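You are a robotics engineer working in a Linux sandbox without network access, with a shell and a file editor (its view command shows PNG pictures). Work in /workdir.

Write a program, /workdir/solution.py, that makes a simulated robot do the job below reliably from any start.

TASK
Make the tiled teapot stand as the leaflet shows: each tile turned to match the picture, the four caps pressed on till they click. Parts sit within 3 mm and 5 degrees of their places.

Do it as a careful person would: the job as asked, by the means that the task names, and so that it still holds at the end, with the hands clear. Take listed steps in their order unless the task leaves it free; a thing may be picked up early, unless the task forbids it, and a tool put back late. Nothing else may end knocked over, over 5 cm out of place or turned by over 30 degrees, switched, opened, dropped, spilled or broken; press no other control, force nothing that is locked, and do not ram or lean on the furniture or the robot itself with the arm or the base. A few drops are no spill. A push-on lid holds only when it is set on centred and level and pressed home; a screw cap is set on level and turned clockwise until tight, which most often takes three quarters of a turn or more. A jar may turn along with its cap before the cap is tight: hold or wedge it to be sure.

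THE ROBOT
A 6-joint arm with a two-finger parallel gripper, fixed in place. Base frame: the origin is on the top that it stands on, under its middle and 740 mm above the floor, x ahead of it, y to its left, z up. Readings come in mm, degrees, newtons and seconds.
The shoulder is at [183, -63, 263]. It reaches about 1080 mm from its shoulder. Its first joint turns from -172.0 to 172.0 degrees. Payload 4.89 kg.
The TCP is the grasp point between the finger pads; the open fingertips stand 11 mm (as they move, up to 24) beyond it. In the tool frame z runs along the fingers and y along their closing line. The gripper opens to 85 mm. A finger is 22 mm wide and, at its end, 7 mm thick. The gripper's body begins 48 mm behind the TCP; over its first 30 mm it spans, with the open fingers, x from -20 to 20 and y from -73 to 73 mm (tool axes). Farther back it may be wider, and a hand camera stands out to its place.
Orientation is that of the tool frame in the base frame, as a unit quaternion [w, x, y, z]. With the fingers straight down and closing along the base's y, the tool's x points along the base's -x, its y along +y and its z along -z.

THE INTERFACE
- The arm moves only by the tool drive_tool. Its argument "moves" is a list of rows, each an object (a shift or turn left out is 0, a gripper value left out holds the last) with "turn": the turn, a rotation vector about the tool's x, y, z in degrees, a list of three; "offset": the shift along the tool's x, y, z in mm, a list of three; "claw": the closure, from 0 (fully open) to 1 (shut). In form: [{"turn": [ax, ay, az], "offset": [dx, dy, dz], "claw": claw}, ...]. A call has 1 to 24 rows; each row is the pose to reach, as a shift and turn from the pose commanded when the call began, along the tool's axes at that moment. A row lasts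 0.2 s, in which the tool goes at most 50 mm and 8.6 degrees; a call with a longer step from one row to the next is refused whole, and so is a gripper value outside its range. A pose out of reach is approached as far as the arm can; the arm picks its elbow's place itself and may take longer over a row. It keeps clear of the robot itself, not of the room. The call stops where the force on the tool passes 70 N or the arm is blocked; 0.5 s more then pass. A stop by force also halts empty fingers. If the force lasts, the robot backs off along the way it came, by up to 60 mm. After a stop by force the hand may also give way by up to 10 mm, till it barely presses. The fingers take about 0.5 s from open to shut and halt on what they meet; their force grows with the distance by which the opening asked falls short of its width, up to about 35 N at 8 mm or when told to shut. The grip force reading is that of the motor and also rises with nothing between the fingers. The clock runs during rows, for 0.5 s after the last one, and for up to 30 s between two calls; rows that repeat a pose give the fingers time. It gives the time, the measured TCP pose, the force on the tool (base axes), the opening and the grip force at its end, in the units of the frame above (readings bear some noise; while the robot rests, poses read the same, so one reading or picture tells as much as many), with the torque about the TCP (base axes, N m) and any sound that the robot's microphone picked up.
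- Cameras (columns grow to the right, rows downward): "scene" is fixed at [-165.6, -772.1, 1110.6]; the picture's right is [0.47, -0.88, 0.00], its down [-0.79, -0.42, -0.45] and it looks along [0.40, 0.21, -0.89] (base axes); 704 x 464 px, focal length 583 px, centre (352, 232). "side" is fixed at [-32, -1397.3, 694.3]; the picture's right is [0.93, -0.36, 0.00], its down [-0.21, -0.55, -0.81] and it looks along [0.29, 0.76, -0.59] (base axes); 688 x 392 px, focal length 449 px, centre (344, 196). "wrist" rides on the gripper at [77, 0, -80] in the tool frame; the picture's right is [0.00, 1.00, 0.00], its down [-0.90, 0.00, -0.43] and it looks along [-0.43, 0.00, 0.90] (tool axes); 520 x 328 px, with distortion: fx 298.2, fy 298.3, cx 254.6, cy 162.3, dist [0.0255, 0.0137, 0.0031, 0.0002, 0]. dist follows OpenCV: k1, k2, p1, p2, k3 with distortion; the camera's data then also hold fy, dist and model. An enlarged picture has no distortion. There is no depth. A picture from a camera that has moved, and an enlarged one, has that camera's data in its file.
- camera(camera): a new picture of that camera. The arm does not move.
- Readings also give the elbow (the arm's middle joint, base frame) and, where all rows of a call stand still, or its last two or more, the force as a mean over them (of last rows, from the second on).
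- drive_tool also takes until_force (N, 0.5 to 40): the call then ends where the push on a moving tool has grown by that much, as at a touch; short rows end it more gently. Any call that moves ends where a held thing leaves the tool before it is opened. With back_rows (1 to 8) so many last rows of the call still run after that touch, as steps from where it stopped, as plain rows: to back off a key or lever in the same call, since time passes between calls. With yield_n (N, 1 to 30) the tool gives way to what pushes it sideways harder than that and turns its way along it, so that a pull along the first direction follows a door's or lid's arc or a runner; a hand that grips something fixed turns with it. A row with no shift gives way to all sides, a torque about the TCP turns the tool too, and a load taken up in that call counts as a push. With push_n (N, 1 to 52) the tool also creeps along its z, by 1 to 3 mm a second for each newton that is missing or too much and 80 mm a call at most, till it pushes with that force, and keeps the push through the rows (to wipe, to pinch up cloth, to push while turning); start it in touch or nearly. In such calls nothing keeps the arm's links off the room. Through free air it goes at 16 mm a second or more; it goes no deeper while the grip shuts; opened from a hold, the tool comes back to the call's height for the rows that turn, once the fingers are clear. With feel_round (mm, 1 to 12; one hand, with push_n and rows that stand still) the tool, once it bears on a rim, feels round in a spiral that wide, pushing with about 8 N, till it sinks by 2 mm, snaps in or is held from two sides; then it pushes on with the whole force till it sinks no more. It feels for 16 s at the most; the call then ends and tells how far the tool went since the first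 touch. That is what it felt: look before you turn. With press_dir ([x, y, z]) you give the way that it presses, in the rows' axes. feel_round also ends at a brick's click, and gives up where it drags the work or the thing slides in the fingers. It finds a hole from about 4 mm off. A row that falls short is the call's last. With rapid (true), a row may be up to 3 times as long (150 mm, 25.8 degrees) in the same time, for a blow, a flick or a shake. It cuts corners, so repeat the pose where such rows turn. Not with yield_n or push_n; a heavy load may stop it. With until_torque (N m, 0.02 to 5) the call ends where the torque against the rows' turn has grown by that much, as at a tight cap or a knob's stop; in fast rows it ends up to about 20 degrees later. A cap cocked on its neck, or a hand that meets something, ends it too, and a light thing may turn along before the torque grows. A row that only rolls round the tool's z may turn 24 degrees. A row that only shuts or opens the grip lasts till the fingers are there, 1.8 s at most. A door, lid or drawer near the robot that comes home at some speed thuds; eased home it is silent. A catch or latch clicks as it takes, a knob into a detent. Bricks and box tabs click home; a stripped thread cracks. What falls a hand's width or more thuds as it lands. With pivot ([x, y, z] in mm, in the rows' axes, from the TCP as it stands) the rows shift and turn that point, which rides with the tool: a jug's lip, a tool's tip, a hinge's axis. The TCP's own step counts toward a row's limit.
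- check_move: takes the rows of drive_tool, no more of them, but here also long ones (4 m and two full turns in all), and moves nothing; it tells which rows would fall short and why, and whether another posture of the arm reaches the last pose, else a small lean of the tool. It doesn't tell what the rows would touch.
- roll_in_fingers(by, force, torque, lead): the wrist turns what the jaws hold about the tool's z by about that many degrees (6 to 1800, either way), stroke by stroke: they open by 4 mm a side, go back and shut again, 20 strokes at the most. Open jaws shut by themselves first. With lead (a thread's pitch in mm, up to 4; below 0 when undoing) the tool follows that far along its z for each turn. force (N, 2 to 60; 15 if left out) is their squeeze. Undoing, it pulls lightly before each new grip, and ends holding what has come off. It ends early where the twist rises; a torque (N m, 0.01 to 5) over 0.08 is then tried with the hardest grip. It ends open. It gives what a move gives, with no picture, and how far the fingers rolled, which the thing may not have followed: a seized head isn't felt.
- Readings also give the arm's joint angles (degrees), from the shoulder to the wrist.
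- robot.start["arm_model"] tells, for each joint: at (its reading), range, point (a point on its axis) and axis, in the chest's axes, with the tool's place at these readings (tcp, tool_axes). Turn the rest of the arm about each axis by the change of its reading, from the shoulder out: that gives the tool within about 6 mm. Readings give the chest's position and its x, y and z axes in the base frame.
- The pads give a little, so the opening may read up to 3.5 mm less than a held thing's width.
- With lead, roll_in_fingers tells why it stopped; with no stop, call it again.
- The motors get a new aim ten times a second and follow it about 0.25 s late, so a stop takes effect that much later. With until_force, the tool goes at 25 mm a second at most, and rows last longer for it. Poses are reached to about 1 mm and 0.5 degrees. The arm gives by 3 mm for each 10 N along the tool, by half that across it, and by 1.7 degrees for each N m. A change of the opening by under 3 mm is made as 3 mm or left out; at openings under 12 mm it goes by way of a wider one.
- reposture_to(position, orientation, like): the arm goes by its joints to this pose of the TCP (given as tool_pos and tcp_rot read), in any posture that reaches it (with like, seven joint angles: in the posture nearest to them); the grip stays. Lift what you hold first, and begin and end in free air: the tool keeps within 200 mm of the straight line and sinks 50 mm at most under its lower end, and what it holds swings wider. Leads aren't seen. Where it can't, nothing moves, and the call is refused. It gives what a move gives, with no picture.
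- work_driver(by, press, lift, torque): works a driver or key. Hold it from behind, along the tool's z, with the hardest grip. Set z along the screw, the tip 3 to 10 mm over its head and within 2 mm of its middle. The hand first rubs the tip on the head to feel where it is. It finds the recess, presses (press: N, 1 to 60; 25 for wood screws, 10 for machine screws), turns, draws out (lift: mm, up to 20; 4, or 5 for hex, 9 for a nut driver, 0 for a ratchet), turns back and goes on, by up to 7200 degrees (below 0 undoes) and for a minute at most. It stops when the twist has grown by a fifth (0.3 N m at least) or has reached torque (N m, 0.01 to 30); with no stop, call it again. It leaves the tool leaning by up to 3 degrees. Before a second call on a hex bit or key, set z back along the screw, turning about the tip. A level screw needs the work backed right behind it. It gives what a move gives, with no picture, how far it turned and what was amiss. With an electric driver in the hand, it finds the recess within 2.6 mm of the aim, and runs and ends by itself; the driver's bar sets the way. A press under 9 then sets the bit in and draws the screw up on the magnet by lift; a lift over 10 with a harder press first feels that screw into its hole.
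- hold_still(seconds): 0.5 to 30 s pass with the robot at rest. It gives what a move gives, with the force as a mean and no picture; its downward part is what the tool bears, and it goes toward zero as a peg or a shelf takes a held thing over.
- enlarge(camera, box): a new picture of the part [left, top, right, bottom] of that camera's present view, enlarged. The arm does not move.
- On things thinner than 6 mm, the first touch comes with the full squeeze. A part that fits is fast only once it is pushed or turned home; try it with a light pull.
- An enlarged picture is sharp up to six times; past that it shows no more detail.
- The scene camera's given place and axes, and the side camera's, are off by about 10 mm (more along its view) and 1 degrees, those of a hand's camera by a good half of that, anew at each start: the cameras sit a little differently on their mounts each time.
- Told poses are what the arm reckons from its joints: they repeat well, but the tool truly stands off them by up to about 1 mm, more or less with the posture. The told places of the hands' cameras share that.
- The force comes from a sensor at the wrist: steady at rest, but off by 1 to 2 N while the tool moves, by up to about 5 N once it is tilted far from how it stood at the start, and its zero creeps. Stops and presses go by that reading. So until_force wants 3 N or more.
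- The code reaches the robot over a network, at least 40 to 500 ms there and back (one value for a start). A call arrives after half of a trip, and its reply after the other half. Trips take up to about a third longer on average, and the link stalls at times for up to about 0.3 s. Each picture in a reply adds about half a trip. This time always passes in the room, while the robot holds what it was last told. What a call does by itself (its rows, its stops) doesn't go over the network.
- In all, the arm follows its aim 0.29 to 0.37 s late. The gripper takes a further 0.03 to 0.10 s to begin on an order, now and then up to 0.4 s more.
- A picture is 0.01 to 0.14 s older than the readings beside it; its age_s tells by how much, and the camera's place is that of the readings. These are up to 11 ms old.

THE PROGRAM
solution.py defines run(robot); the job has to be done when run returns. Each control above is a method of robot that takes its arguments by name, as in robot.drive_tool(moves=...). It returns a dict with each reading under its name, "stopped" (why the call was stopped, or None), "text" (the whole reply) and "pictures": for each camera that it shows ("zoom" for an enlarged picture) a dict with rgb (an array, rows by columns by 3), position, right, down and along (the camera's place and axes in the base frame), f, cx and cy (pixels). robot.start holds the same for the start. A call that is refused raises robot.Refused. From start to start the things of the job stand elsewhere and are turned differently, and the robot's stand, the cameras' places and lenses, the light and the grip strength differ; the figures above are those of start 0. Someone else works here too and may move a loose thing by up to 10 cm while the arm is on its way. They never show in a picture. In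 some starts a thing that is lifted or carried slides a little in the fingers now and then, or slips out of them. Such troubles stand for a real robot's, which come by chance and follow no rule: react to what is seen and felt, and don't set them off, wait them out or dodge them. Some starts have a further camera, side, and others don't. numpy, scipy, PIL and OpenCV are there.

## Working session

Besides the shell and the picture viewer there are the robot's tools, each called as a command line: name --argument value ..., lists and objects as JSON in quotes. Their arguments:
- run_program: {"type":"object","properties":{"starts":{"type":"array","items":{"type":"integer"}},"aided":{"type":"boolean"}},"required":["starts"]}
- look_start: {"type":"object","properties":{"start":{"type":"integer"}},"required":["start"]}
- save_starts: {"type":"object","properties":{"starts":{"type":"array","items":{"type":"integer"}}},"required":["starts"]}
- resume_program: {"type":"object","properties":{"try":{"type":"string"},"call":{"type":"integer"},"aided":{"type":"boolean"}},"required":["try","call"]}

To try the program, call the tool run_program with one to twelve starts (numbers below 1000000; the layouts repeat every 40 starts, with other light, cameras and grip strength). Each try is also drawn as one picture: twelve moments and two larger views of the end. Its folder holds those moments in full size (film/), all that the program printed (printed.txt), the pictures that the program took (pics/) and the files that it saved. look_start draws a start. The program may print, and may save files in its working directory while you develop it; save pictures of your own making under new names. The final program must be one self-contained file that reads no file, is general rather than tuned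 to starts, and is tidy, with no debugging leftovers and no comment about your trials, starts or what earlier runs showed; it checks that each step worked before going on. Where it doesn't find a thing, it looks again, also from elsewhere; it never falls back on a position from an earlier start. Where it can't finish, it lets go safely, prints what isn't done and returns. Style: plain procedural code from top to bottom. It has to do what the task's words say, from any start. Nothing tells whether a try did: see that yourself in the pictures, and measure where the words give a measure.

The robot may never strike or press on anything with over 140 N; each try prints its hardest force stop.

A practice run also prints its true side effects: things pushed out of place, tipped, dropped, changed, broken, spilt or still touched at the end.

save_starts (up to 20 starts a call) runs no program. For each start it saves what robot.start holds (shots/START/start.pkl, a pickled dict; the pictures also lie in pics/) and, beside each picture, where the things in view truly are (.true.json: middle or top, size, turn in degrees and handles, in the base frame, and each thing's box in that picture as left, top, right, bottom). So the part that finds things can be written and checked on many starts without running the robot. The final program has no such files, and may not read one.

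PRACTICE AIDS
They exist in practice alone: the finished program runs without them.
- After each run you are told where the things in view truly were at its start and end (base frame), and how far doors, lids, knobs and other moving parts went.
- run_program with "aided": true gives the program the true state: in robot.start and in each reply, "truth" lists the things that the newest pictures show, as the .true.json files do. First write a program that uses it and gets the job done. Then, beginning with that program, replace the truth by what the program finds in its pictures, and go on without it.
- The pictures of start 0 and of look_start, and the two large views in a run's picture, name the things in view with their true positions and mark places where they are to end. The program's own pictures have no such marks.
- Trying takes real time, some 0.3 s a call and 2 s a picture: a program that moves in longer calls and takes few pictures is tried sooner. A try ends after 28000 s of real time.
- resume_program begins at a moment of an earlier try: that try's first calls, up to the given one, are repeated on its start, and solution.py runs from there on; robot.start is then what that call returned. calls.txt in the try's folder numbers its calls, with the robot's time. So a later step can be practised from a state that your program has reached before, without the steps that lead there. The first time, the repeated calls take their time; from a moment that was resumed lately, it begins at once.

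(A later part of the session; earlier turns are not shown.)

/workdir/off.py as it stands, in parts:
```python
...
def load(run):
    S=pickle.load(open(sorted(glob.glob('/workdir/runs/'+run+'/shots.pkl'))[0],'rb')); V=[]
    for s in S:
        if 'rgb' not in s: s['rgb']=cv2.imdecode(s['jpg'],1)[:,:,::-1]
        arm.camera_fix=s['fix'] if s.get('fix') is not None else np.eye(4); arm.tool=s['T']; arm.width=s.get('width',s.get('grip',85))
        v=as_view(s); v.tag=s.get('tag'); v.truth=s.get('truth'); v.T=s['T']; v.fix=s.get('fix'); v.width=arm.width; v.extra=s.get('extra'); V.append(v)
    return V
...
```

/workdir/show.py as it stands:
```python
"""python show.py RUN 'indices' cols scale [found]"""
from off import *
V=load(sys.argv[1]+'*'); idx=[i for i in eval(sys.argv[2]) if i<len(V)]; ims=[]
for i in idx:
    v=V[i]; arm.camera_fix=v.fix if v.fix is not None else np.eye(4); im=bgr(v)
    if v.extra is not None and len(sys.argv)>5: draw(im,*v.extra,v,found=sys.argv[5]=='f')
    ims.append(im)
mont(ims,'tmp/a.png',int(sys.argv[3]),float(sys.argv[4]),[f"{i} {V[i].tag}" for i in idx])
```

```bash
cd /workdir && ./lg 015_start15 230 242; ./lg 015_start15 725 745; ./lg 015_start15 1110 1471 150 | grep -v 'placed .* tile' | head -70
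```

```text
[ 231| 47] base check [-0.07 0.32 0.15] 1.0
[ 241| 48] held [ 0.01 2.39 -0.01] [ 0.18 0.02 -0.04] at [-20.87 -0.06 20.2 ] q 0.91 w 17.9 | truth off [-0.6 0.3 1.5] yaw -147.0 tilt 5
[ 241| 48] TROUBLE the rail has slid in the fingers
[ 729|163] gripped 47.9 of 47.44 force [1. 0.6 2.1] [-0.05 0.25 -0.12 0.11 0.16 -0.19]
[ 732|163] !! stopped in row 10: the held thing left the tool; the commanded pose is now the measured one
[ 732|163] TROUBLE the arm did not get there: stopped in row 10: the held thing left the tool; the commanded pose is now the measured one
[ 733|163] ===== corner tile [48. 48.] call 610
[ 738|164] examine corner tile [267.61 -96.99 10. ] 3.0 [(0.93, 0), (0.74, 144), (0.6, 176)]
[ 740|166] -> [269.05 -97.38 16.29] yaw -133.81 tilt 0.2 q 1.0 | truth off [0. 0.6 0.3] yaw 46.0 tilt 0
[ 740|166] plan cost 111.53 yaw -43.81 lean 10.0 stance [ 0. -10. 0.] False room 62.52
[ 740|166] plan cost 112.97 yaw 136.19 lean 10.0 stance [ 0. 10. 0.] False room 41.17
[ 740|166] plan cost 120.72 yaw 46.19 lean 20.0 stance [ 0. -20. 0.] False room 68.35
[ 740|166] plan cost 121.53 yaw -43.81 lean 20.0 stance [ 0. -20. 0.] False room 70.09
[ 744|167] pregrasp [-0.02 0.5 -0.17 0.04 -0.05 0.02] 1.0
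[1114|238] pregrasp [-0.25 0.13 0.1 -0. 0.15 0.08] 0.92
[1118|238] gripped 17.9 of 18.0 force [0.6 0.6 1.1] [-0.36 0.66 0.07 -0.04 -0.11 -0.13]
[1121|239] held [-0.02 0.52 -0.04] [ 0.28 -0.14 -0.01] at [-20.22 -0.14 25.17] q 0.8 w 17.9 | truth off [-0.1 0.7 -0.2] yaw -45.0 tilt 180
[1124|240] base check [0.28 0.14 0.03] 1.0
[1126|241] held [ 0. -0.9 0.01] [-0.29 0.01 0.02] at [-20.52 -0.13 25.18] q 0.8 w 17.9 | truth off [-0.2 0.4 0.5] yaw -57.0 tilt 179
[1130|241] lined up 2 [-0.64 0.18 -0.2 0.4 ]
[1132|241] lowered [-0.47 0.25 -2.97 -0.12 0.05 0.25] F [ 1.1 -0.1 1.3] [0.01, 0.17, 0.01]
[1139|241] rail top 33.48 5.48 [1. 0.6 1.8]
[1145|241] rail top 29.08 1.08 [0.8 1.2 2.5]
[1150|241] rail top 33.28 5.28 [0.5 0.1 2.1]
[1156|241] rail top 29.18 1.18 [0.6 0.5 1.9]
[1162|241] rail top 33.28 5.28 [0.9 0.7 2.3]
[1168|241] rail top 29.28 1.28 [0.7 0.5 1.9]
[1169|241] TROUBLE the rail does not lie flat in its place
[1169|241] ===== rail [82. 0.] call 978
[1171|242] base check [ 0.24 0.08 -0.01] 0.99
[1185|245] examine rail [ 598.8 -225.36 21. ] 3.0 [(0.9, 6)]
[1187|247] -> [ 601.8 -223. 33.98] yaw 123.25 tilt 89.7 q 0.66 
[1189|248] examine rail [ 601.8 -223. 33.98] 2.0 [(0.91, 8)]
[1191|250] -> [ 596.8 -225.11 22.48] yaw 122.6 tilt 35.04 q 0.66 
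[1191|250] plan cost 102.8 yaw 122.55 lean 35.04 stance [0. 0. 0.] False room 97.21
[1196|251] pregrasp [-1.3 -1.58 -0.31 0.03 -0.15 -2.08] 0.26
[1196|251] TROUBLE the rail is no longer where it was seen
[1196|251] ===== rail [82. 0.] call 1005
[1199|252] base check [ 0.46 0.13 -0.02] 0.84
[1214|255] examine rail [215.97 -98.97 14. ] 0.66 [(0.77, 110)]
[1214|256] -> [127.73 -32.74 14.91] yaw 89.92 tilt 89.98 q 0.57 
[1217|257] examine rail [ 272.33 -159.31 14. ] 0.65 []
[1282|272] examine rail [ 603.56 -222.19 14. ] 0.77 [(0.9, 11)]
[1284|274] -> [ 601.23 -222.72 32.94] yaw 123.35 tilt 89.61 q 0.64 
[1286|275] examine rail [ 601.23 -222.72 32.94] 2.0 [(0.91, 9)]
[1288|277] -> [ 601.76 -222.82 34.68] yaw 123.45 tilt 89.53 q 0.66 
[1288|277] plan cost 48.04 yaw -56.55 lean 0.0 stance [-50. 0. 0.] False room 99.92
[1298|278] pregrasp [-1.46 2.53 -2. -0.16 -0.16 1.2 ] 0.32
[1298|278] TROUBLE the rail is no longer where it was seen
[1298|278] ===== rail [82. 0.] call 1097
[1300|279] base check [ 0.03 0.06 -0.01] 0.99
[1314|282] examine rail [ 601.76 -222.82 34.68] 2.0 [(0.91, 8)]
[1316|284] -> [ 597.16 -225.13 23.2 ] yaw 122.96 tilt 35.01 q 0.66 
[1316|284] plan cost 102.76 yaw 123.19 lean 35.01 stance [0. 0. 0.] False room 97.2
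[1321|285] pregrasp [-1.59 -2.79 -0.01 -0.01 0.21 0.21] 0.49
[1321|285] TROUBLE the rail is no longer where it was seen
[1321|285] ===== rail [82. 0.] call 1117
[1324|286] base check [ 0.24 -0.08 -0.01] 0.92
[1397|303] examine rail [ 602.81 -220.85 14. ] 0.76 [(0.88, 7)]
[1399|305] -> [ 596.69 -225.53 30.02] yaw 120.77 tilt 90.27 q 0.72 
[1401|306] examine rail [ 596.69 -225.53 30.02] 2.0 [(0.9, 10), (0.6, 114)]
[1403|308] -> [ 598.15 -229.69 32.79] yaw 121.49 tilt 89.95 q 0.59 
[1412|309] examine rail [ 596.69 -225.53 30.02] 2.0 [(0.88, 4)]
[1414|311] -> [ 594.42 -222.04 21.61] yaw 123.2 tilt 1.54 q 0.57 
[1420|312] examine rail [ 596.69 -225.53 30.02] 2.0 [(0.87, 13)]
[1422|314] -> [ 598.99 -225.24 24.12] yaw 123.14 tilt 178.1 q 0.68 
[1422|314] plan cost 29.79 yaw 123.14 lean 0.0 stance [0. 0. 0.] True room 89.34
[1424|315] pregrasp [-0.1 0.07 -0.12 0.02 -0.19 -0.07] 0.71
[1429|315] gripped 17.9 of 18.0 force [2.8 0.7 2.5] [-0.1 -0.26 -1.48 0.2 -0.11 -0.04]
[1432|316] held [-0. -0.46 -0.06] [ 0.15 -0.06 0.02] at [-20.61 -0.06 26.52] q 0.94 w 17.9 | truth off [-0.8 0.5 1.7] yaw -57.0 tilt 177
[1434|317] base check [ 0.17 -0.03 -0. ] 1.0
[1436|318] held [-0. -0.42 -0. ] [-0.11 -0.01 0.01] at [-20.72 -0.07 26.53] q 0.96 w 17.9 | truth off [-0.6 0.4 1.3] yaw -57.0 tilt 177
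[1438|318] lined up 0 [ 0.41 0.03 0.02 -0.18]
[1440|318] lowered [-0.04 0.11 0.12 0.15 -0.3 -0.14] F [ 1.6 -0.1 0.5] [0.01, 0.22, 0.0]
[1448|318] rail top 29.28 1.28 [ 1.1 -0.5 1.5]
[1453|318] rail top 33.38 5.38 [1.4 0.1 0.6]
[1460|318] rail top 27.58 -0.42 [ 1. -0.3 1.4]
[1466|318] rail top 27.58 -0.42 [1.1 0. 1.4]
[1471|319] placed rail [ 0.22 -0.02 -0.03] [-0. 0. -0.02] q 0.95
[1471|319] ===== cap [82. 82.] call 1238
```

```bash
cd /workdir && ./lg 015_start15 1535 1553 150;  ./lg 015_start15 1609 1660 150; echo ...; ./lg 015_start15 1822 2030 150 | grep -v 'placed .* tile'
```

```text
[1542|333] held [-0.02 -0.03 0. ] [ 0.03 0.02 -0.08] at [-0.18 -0.09 21.71] q 0.84 w 15.6 | truth off [-159.4 201.1 58.6] yaw -7.0 tilt 0
[1543|333] lined up 0 [ 0.15 -0.17 0.08 -0.17]
[1545|333] lowered [-0.05 0.25 6.2 -0.26 0.13 -0.18] F [ 1.9 -0.1 0.3] [0.0, 0.28, 0.0]
[1550|333] !! the tool went since the first touch: [-1.0, 0.5, 0.4] | stopped in row 6: it sank and bears again, or is held from two sides; the comman
[1550|333] felt round [ 0.34 -0.6 0.49 0.94 0.42 0.19] F [2.2 0.8 1.9] [-0.07, 0.21, -0.01]
[1609|340] ===== cap [ 82. -82.] call 1339
[1612|341] examine cap [ 484.81 -248.85 9. ] 0.63 [(0.95, 86), (0.93, 182), (0.86, 155), (0.83, 60), (0.81, 39), (0.81, 113), (0.79, 103), (0.78, 130)
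[1614|343] -> [ 404.8 -252.08 14.86] yaw 45.01 tilt 39.94 q 0.31 | truth off [-101.2 131.9 -20.1] yaw 11.0 tilt 0
[1617|344] examine cap [ 453.13 -256.26 9. ] 0.58 [(0.98, 48), (0.94, 155), (0.85, 62), (0.81, 119), (0.81, 163), (0.81, 6), (0.67, 82), (0.66, 125), 
[1619|346] -> [ 414.67 -247.14 30.44] yaw -163.07 tilt 94.05 q 0.47 | truth off [-91.3 136.9 -4.6] yaw 11.0 tilt 0
[1622|347] examine cap [ 513.13 -348.26 9. ] 0.58 [(0.98, 52), (0.81, 4), (0.76, 26), (0.67, 37), (0.66, 35), (0.64, 46), (0.63, 39), (0.63, 78), (0.6
[1624|349] -> [ 515.56 -336.89 30.54] yaw 46.64 tilt 68.75 q 0.36 | truth off [ 9.6 47.1 -4.5] yaw 11.0 tilt 0
[1627|350] examine cap [ 522.53 -276.95 9. ] 0.55 [(0.95, 126), (0.92, 135), (0.83, 56), (0.81, 84), (0.8, 81), (0.8, 80), (0.77, 122), (0.72, 50), (0
[1630|352] -> [ 504.96 -386.33 31.13] yaw -123.4 tilt 101.91 q 0.42 | truth off [-1. -2.3 -3.9] yaw 11.0 tilt 0
[1633|353] examine cap [ 477.22 -266. 9. ] 0.55 [(0.98, 77), (0.93, 186), (0.92, 139), (0.84, 99), (0.81, 135), (0.81, 40), (0.8, 29), (0.8, 99), (0.7
[1635|355] -> [ 415.42 -246.15 31.43] yaw 36.7 tilt 80.65 q 0.41 | truth off [-90.6 137.8 -3.6] yaw 11.0 tilt 0
[1638|356] examine cap [ 521.13 -322.26 9. ] 0.5 [(0.93, 77), (0.91, 134), (0.82, 47), (0.81, 102), (0.8, 33), (0.7, 53), (0.68, 95), (0.68, 7), (0.67
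[1641|358] -> [ 505.75 -383.6 33.09] yaw -125.78 tilt 93.12 q 0.41 | truth off [-0.2 0.4 -1.9] yaw 11.0 tilt 0
[1644|359] examine cap [ 437.22 -226. 9. ] 0.49 [(0.98, 44), (0.81, 190), (0.81, 156), (0.8, 99), (0.8, 142), (0.79, 44), (0.74, 62), (0.72, 95), (0.6
[1646|361] -> [ 416.61 -245.39 34.71] yaw -134.31 tilt 2.02 q 0.83 | truth off [-89.4 138.6 -0.3] yaw 11.0 tilt 0
[1646|361] plan cost 44.76 yaw 102.81 lean 0.0 stance [0. 0. 0.] True room 197.63
[1649|362] pregrasp [ 0.24 0.42 -0.14 0.09 0.13 -0.01] 0.89
[1653|362] gripped 15.6 of 15.9 force [0. 0. 1.9] [ 0.36 0.04 -0.33 -0.02 0.16 0.15]
[1658|362] TROUBLE the cap did not come up cleanly
[1658|362] ===== cap [ 82. -82.] call 1399
[1660|363] examine cap [ 416.61 -245.39 34.71] 2.0 [(1.0, 12), (0.95, 182), (0.8, 100), (0.8, 153), (0.8, 145), (0.76, 164), (0.74, 125), (0.69, 74), 
...
[1822|416] TROUBLE the cap did not come up cleanly
[1822|416] ===== cap [ 82. -82.] call 1551
[1824|417] base check [ 0.03 0.26 -0.18] 0.98
[1836|420] examine cap [ 416.71 -244.85 34.54] 2.0 [(0.81, 154), (0.81, 157), (0.76, 104), (0.7, 104), (0.61, 143), (0.61, 112), (0.6, 132)]
[1839|422] -> [ 536.75 -349.68 3.26] yaw 129.09 tilt 66.02 q 0.27 | truth off [ 31.8 33.3 -31.7] yaw 10.0 tilt 0
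[1849|423] examine cap [ 416.71 -244.85 34.54] 2.0 [(0.63, 68), (0.62, 35), (0.62, 108), (0.62, 128), (0.6, 90)]
[1861|425] -> [ 449.55 -234.11 46.59] yaw 122.27 tilt 60.0 q 0.42 | truth off [-55.5 148.9 11.6] yaw 10.0 tilt 0
[1870|426] examine cap [ 416.71 -244.85 34.54] 2.0 [(0.99, 11), (0.82, 165), (0.76, 68), (0.66, 147), (0.66, 116), (0.64, 60)]
[1872|428] -> [ 410.69 -248.28 15.05] yaw 134.42 tilt 33.11 q 0.32 | truth off [-94.3 134.7 -20. ] yaw 10.0 tilt 0
[1876|429] examine cap [ 530.81 -164.85 9. ] 0.44 [(0.99, 18), (0.84, 86), (0.81, 101), (0.79, 157), (0.79, 70), (0.74, 122), (0.63, 126), (0.62, 17),
[1878|431] -> [ 548.55 -165.51 11.65] yaw 0.95 tilt 32.47 q 0.37 | truth off [ 43.6 217.5 -23.3] yaw 10.0 tilt 0
[1940|446] examine cap [ 670.47 -601.79 9. ] 0.99 [(0.99, 0)]
[1942|448] -> [ 671.97 -601.54 8.6 ] yaw 0.0 tilt 0.16 q 0.89 | truth off [-0. 1.5 2.6] yaw 35.0 tilt 180
[1942|448] plan cost 3.36 yaw 61.05 lean 0.0 stance [0. 0. 0.] True room 310.01
[1944|449] pregrasp [ 0.19 0.01 -0.09 0. -0.03 -0.06] 0.94
[1949|449] gripped 16.0 of 15.9 force [1.1 0.1 1. ] [ 0.03 -0.21 -0.84 -0.06 0.1 0.03]
[1952|450] held [-0.03 -0.02 -0. ] [-0.14 -0.09 -0.05] at [-0.21 -0.09 21.04] q 0.94 w 16.0 | truth off [-0. 1.6 1.1] yaw 35.0 tilt 180
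[1955|451] base check [ 0.13 0.18 -0.18] 0.96
[1961|452] held [-0.04 0.01 -0. ] [ 0.07 0.06 -0.05] at [-0.14 -0.02 20.98] q 1.0 w 16.0 | truth off [-0.2 0.5 2.3] yaw 143.0 tilt 180
[1962|452] lined up 0 [-0.14 0.44 -0.08 0.55]
[1964|452] lowered [ 0.04 0.46 10.82 0.12 -0.06 -0.31] F [0.9 0.2 1.9] [-0.02, 0.13, 0.02]
[1981|452] !! the tool went since the first touch: [0.6, 2.1, 0.0]
[1981|452] felt round [ 1.86 -0.81 10.82 0.31 0.1 -0.77] F [-4. 1.6 10.9] [0.05, 0.2, -0.02]
[1994|452] !! the tool went since the first touch: [-0.9, 8.7, -5.5] | stopped in row 6: it sank and bears again, or is held from two sides; the comma
[1994|452] felt round [10.3 -2.82 5.32 -0.62 0.26 -0.77] F [0.9 0. 1.8] [-0.05, 0.16, 0.0]
[2001|452] cap top 39.98 [0.9 0.3 1.6]
[2003|452] pressed 18 38.98 [-4. 1. 19.2]
[2005|452] pressed 30 38.78 [-7.2 0.4 29.9]
[2007|452] pressed 42 38.48 [-11. 2.9 43.8]
[2009|452] pressed 52 38.58 [-13.3 4.6 53.4]
[2016|452] cap top 39.68 [ 0.9 -0.1 2.2]
[2018|452] pressed 18 38.98 [-4. -1.7 16.8]
[2020|452] pressed 30 38.68 [-8. 0.5 30.7]
[2021|452] pressed 42 35.98 [ 0.2 -0.7 4.4]
[2023|452] pressed 52 35.88 [-13.7 6.8 51.9]
[2025|452] TROUBLE the cap does not click
[2025|452] ===== cap [ 82. -82.] call 1683
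[2028|453] base check [ 0.5 0.2 -0.2] 0.99
```

```bash
cd /workdir && grep -n -m1 -B4 'stops so far' runs/015_start15/log.txt | cut -c1-250; ./lg 015_start15 1471 1609 150 | grep -A1 'examine'; ./lg 015_start15 2028 2100 150 | grep -v 'placed .* tile';  python show.py 015_start15 '[446,447,448,451,320,321]' 3 1.0 m
```

```text
724-[2013|452] anchored [ 0.28 -0.39  0.42  0.13  0.1   0.15]
725-[2016|452] cap top 39.68 [ 0.9 -0.1  2.2]
726-[2018|452] pressed 18 38.98 [-4.  -1.7 16.8]
727-[2020|452] pressed 30 38.68 [-8.   0.5 30.7]
728:[2021|452]    !! stops so far: 1, the hardest at 106 N | stopped in row 5: the force on the tool passed its limit at 106 N (the readings are from after the stop); the commanded pose is now the measured one
[1474|320] examine cap [ 598.19 -604.19 9. ] 0.99 [(0.99, 0), (0.99, 40), (0.94, 74)]
[1476|322] -> [ 597.98 -604.38 5.43] yaw 134.84 tilt 1.08 q 0.87 | truth off [-74. -1.4 -0.6] yaw 35.0 tilt 180
--
[1519|327] examine cap [ 671.12 -602.91 9. ] 0.99 [(0.99, 102), (0.68, 3)]
[1520|329] -> [ 571.74 -570.1 4.09] yaw 134.59 tilt 2.2 q 0.92 | truth off [-100.3 32.9 -1.9] yaw 35.0 tilt 180
--
[1567|334] examine cap [ 575.13 -454.26 9. ] 0.91 [(0.96, 8)]
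[1569|336] -> [ 575.61 -447.01 14.51] yaw 0.0 tilt 0.2 q 0.85 | truth off [-0.4 1. -0.5] yaw -7.0 tilt 0
[2028|453] base check [ 0.5 0.2 -0.2] 0.99
[2040|456] examine cap [ 643.15 -294.28 34. ] 3.0 [(0.97, 52), (0.92, 179), (0.86, 97), (0.86, 10), (0.85, 172), (0.82, 102), (0.81, 157), (0.71, 149)
[2042|458] -> [ 647.12 -294.77 20.05] yaw -141.43 tilt 85.88 q 0.45 | truth off [-29.9 -40.8 14.1] yaw 90.0 tilt 0
[2052|459] examine cap [ 643.15 -294.28 34. ] 3.0 [(0.98, 54), (0.89, 10), (0.85, 100), (0.64, 139), (0.63, 104), (0.63, 44), (0.62, 81), (0.61, 86)]
[2054|461] -> [ 637.65 -300.12 14.05] yaw 104.33 tilt 81.74 q 0.32 | truth off [-39.4 -46.1 8. ] yaw 90.0 tilt 0
[2059|462] examine cap [ 643.15 -294.28 34. ] 3.0 [(0.99, 53), (0.89, 10), (0.66, 24), (0.64, 34), (0.63, 65), (0.63, 98), (0.6, 118)]
[2061|464] -> [ 647.14 -296.19 20.4 ] yaw -73.93 tilt 98.84 q 0.46 | truth off [-29.9 -42.2 14.4] yaw 90.0 tilt 0
[2065|465] examine cap [ 558.84 -145.79 9. ] 0.75 [(0.87, 24), (0.81, 64), (0.8, 113), (0.61, 97)]
[2067|467] -> [ 561.97 -164.05 19.99] yaw 178.47 tilt 33.68 q 0.38 | truth off [-115. 89.9 14. ] yaw 90.0 tilt 0
[2069|468] examine cap [ 484.03 -247.66 9. ] 0.68 [(0.95, 68), (0.81, 100), (0.8, 88), (0.74, 18), (0.73, 112), (0.72, 64), (0.69, 142), (0.68, 60), (
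[2072|470] -> [ 416.52 -249.8 22.97] yaw 46.15 tilt 24.97 q 0.42 | truth off [-88.5 133.2 -12. ] yaw 10.0 tilt 0
[2075|471] examine cap [ 608.84 -279.79 9. ] 0.58 [(0.98, 72), (0.93, 54), (0.81, 12), (0.73, 32), (0.65, 29), (0.64, 59), (0.64, 42), (0.64, 29), (0.
[2077|473] -> [ 676.73 -253.03 5.67] yaw -0.0 tilt 1.16 q 0.9 | truth off [-0.3 1. -0.3] yaw 90.0 tilt 0
[2077|473] plan cost 0.7 yaw 155.38 lean 0.0 stance [0. 0. 0.] True room 51.54
[2079|474] pregrasp [ 0.01 -0.08 -0.03 0.11 -0.01 0.05] 0.86
[2084|474] gripped 16.0 of 15.9 force [1.4 0.7 0.8] [0.44 0.14 0.12 0.02 0.11 0.2 ]
[2086|475] held [-0.01 -0.02 -0. ] [-0.03 -0.02 -0.08] at [-0.51 -0.02 19.98] q 1.0 w 16.0 | truth off [-0.2 1. -0.4] yaw 90.0 tilt 0
[2089|476] base check [ 0.79 0.23 -0.14] 1.0
[2092|477] held [-0.05 -0.04 0. ] [ 0.04 0. -0.08] at [-0.47 -0.02 19.9 ] q 1.0 w 16.0 | truth off [ 0. 0.7 -0.2] yaw 107.0 tilt 1
[2095|477] lined up 1 [-0.44 0.36 -0.36 0.32]
[2097|477] lowered [ 0.07 0.23 1.51 0.15 0.03 -0.22] F [1.4 0.6 1.8] [-0.1, 0.19, 0.0]
```

View /workdir/tmp/a.png

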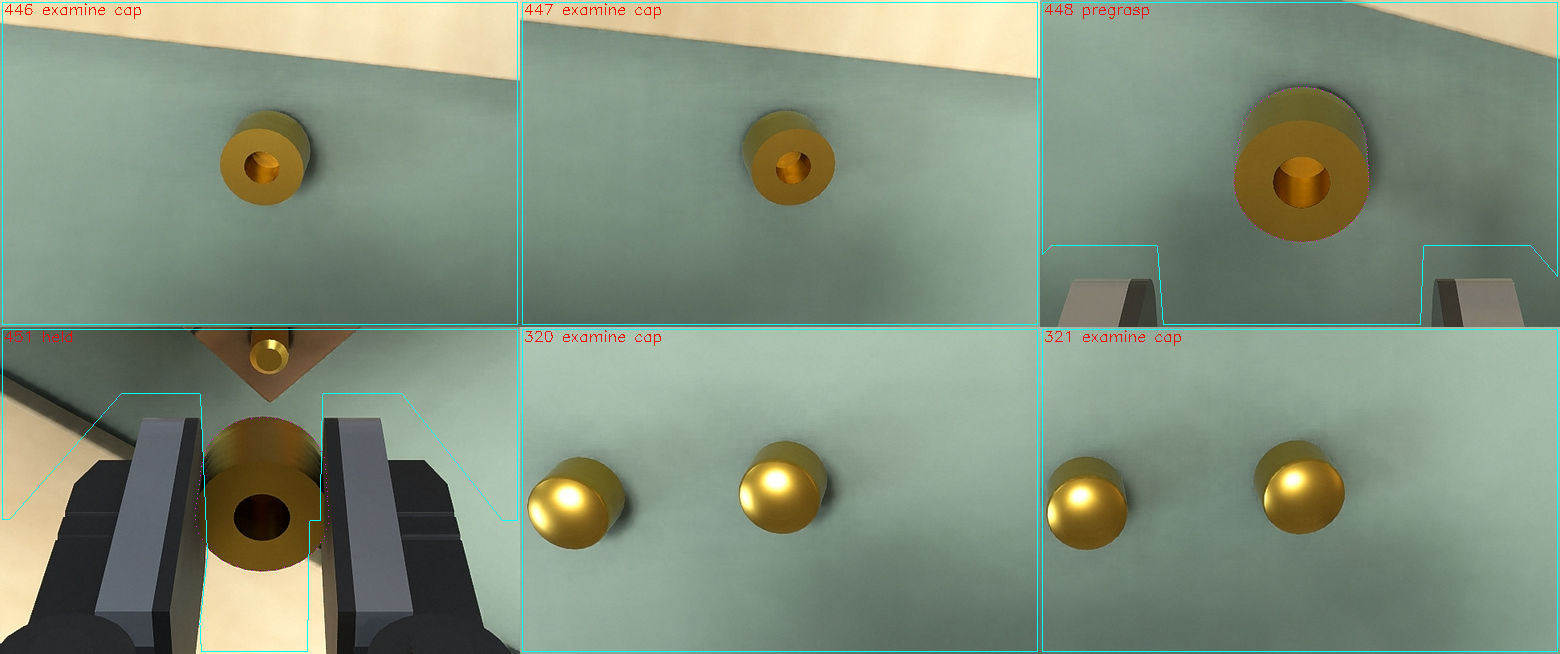

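```bash
cd /workdir && ls runs | tr '\n' ' '; cat > tmp/t.py <<'E'
import glob,pickle
from collections import Counter
for f in sorted(glob.glob('runs/*/shots.pkl')):
    S=pickle.load(open(f,'rb')); c=Counter(s.get('tag') for s in S); print(f[5:-10],{k:v for k,v in c.items() if k and ('cap' in k or 'rail' in k)},end='; ')
E
python tmp/t.py; cat src/collect.py; nproc
```

```text
002_start0 003_start0 004_start1 005_start1 006_start16 007_start0 007_start8 008_start1 008_start11 008_start15 008_start17 008_start19 008_start46 008_start5 008_start9 009_start1 010_start16 011_start16 012_start16 012_start2 013_start2 014_start0 014_start9 015_start0 015_start15 015_start8 016_start0 016_start15 016_start8 003_start0 {}; 004_start1 {}; 006_start16 {'rail0': 12, 'rail180': 12, 'cap': 4}; 007_start0 {}; 007_start8 {}; 008_start1 {}; 008_start11 {}; 008_start15 {}; 008_start17 {}; 008_start19 {}; 008_start46 {}; 008_start5 {}; 008_start9 {}; 010_start16 {'examine rail': 3}; 011_start16 {'examine rail': 6}; 012_start16 {'examine rail': 15, 'examine cap': 12}; 012_start2 {'examine rail': 24, 'examine cap': 15}; 013_start2 {'examine rail': 3, 'examine cap': 6}; 014_start0 {'examine rail': 15}; 014_start9 {'examine rail': 24, 'examine cap': 15}; 015_start0 {'examine rail': 9}; 015_start15 {'examine rail': 48, 'examine cap': 108}; 015_start8 {'examine rail': 12}; def run(robot):
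    arm.robot = robot; start = robot.start
    arm.model = {k: np.array(v, float) for k, v in start["arm_model"].items()}; arm.chest = start["chest position"]
    note(start); arm.aim = arm.tool; room.leaflet = None
    X = pose(76, 0, -78); X[:3, :3] = np.array([[0, 1, 0], [-.903, 0, -.43], [-.43, 0, .903]]).T
    def shot(tag, at=None, zoom=1):
        box = [0, 0, 520, 328]; DEV.tag = tag
        if at is not None:
            p = inv(arm.aim @ X) @ np.r_[at[:3], 1]; u = 254.6 + 298.2 * p[0] / p[2]; v = 162.3 + 298.2 * p[1] / p[2]
            w, h = 260 / zoom, 164 / zoom; u = np.clip(u, w, 520 - w); v = np.clip(v, h, 328 - h)
            box = [int(u - w), int(v - h), int(u + w), int(v + h)]
        dev_shot(robot.enlarge(camera="wrist", box=box))
    sc = start["pictures"]["scene"]; mid = (sc["position"] - sc["along"] * sc["position"][2] / sc["along"][2])[:2]
    views = []
    for radius, stepdeg in ((300, 40), (520, 28), (720, 22)):
        a0 = bearing(mid - [60, 0])
        ring = []
        for az in a0 + stepdeg * np.arange(-4, 5):
            d = np.array([np.cos(np.radians(az)), np.sin(np.radians(az))])
            if length([60, 0] + d * (radius + 70) - mid) < 480: ring.append(downward(*([60, 0] + d * radius), SURVEY_Z, az + 180))
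        views += ring
    while views:
        T = min(views, key=lambda T: apart(T, arm.aim)); views = [v for v in views if v is not T]
        if travel(T): shot("survey")
        else: log("no way", T[:3, 3])
    tr = start["truth"]; b = tr[0]; x, y = b["centre"][:2]
    for k in range(4):
        T = downward(x, y, 200, b["yaw"] + 90 * k) @ pose(20)
        if travel(T):
            shot("base")
            if k % 2 == 0:
                for sx, sy in product((-80, 80), repeat=2): shot("basez", apply(pose(x, y, rz=b["yaw"]), [sx, sy, 20]), 3.5)
    dev_save()
2
```

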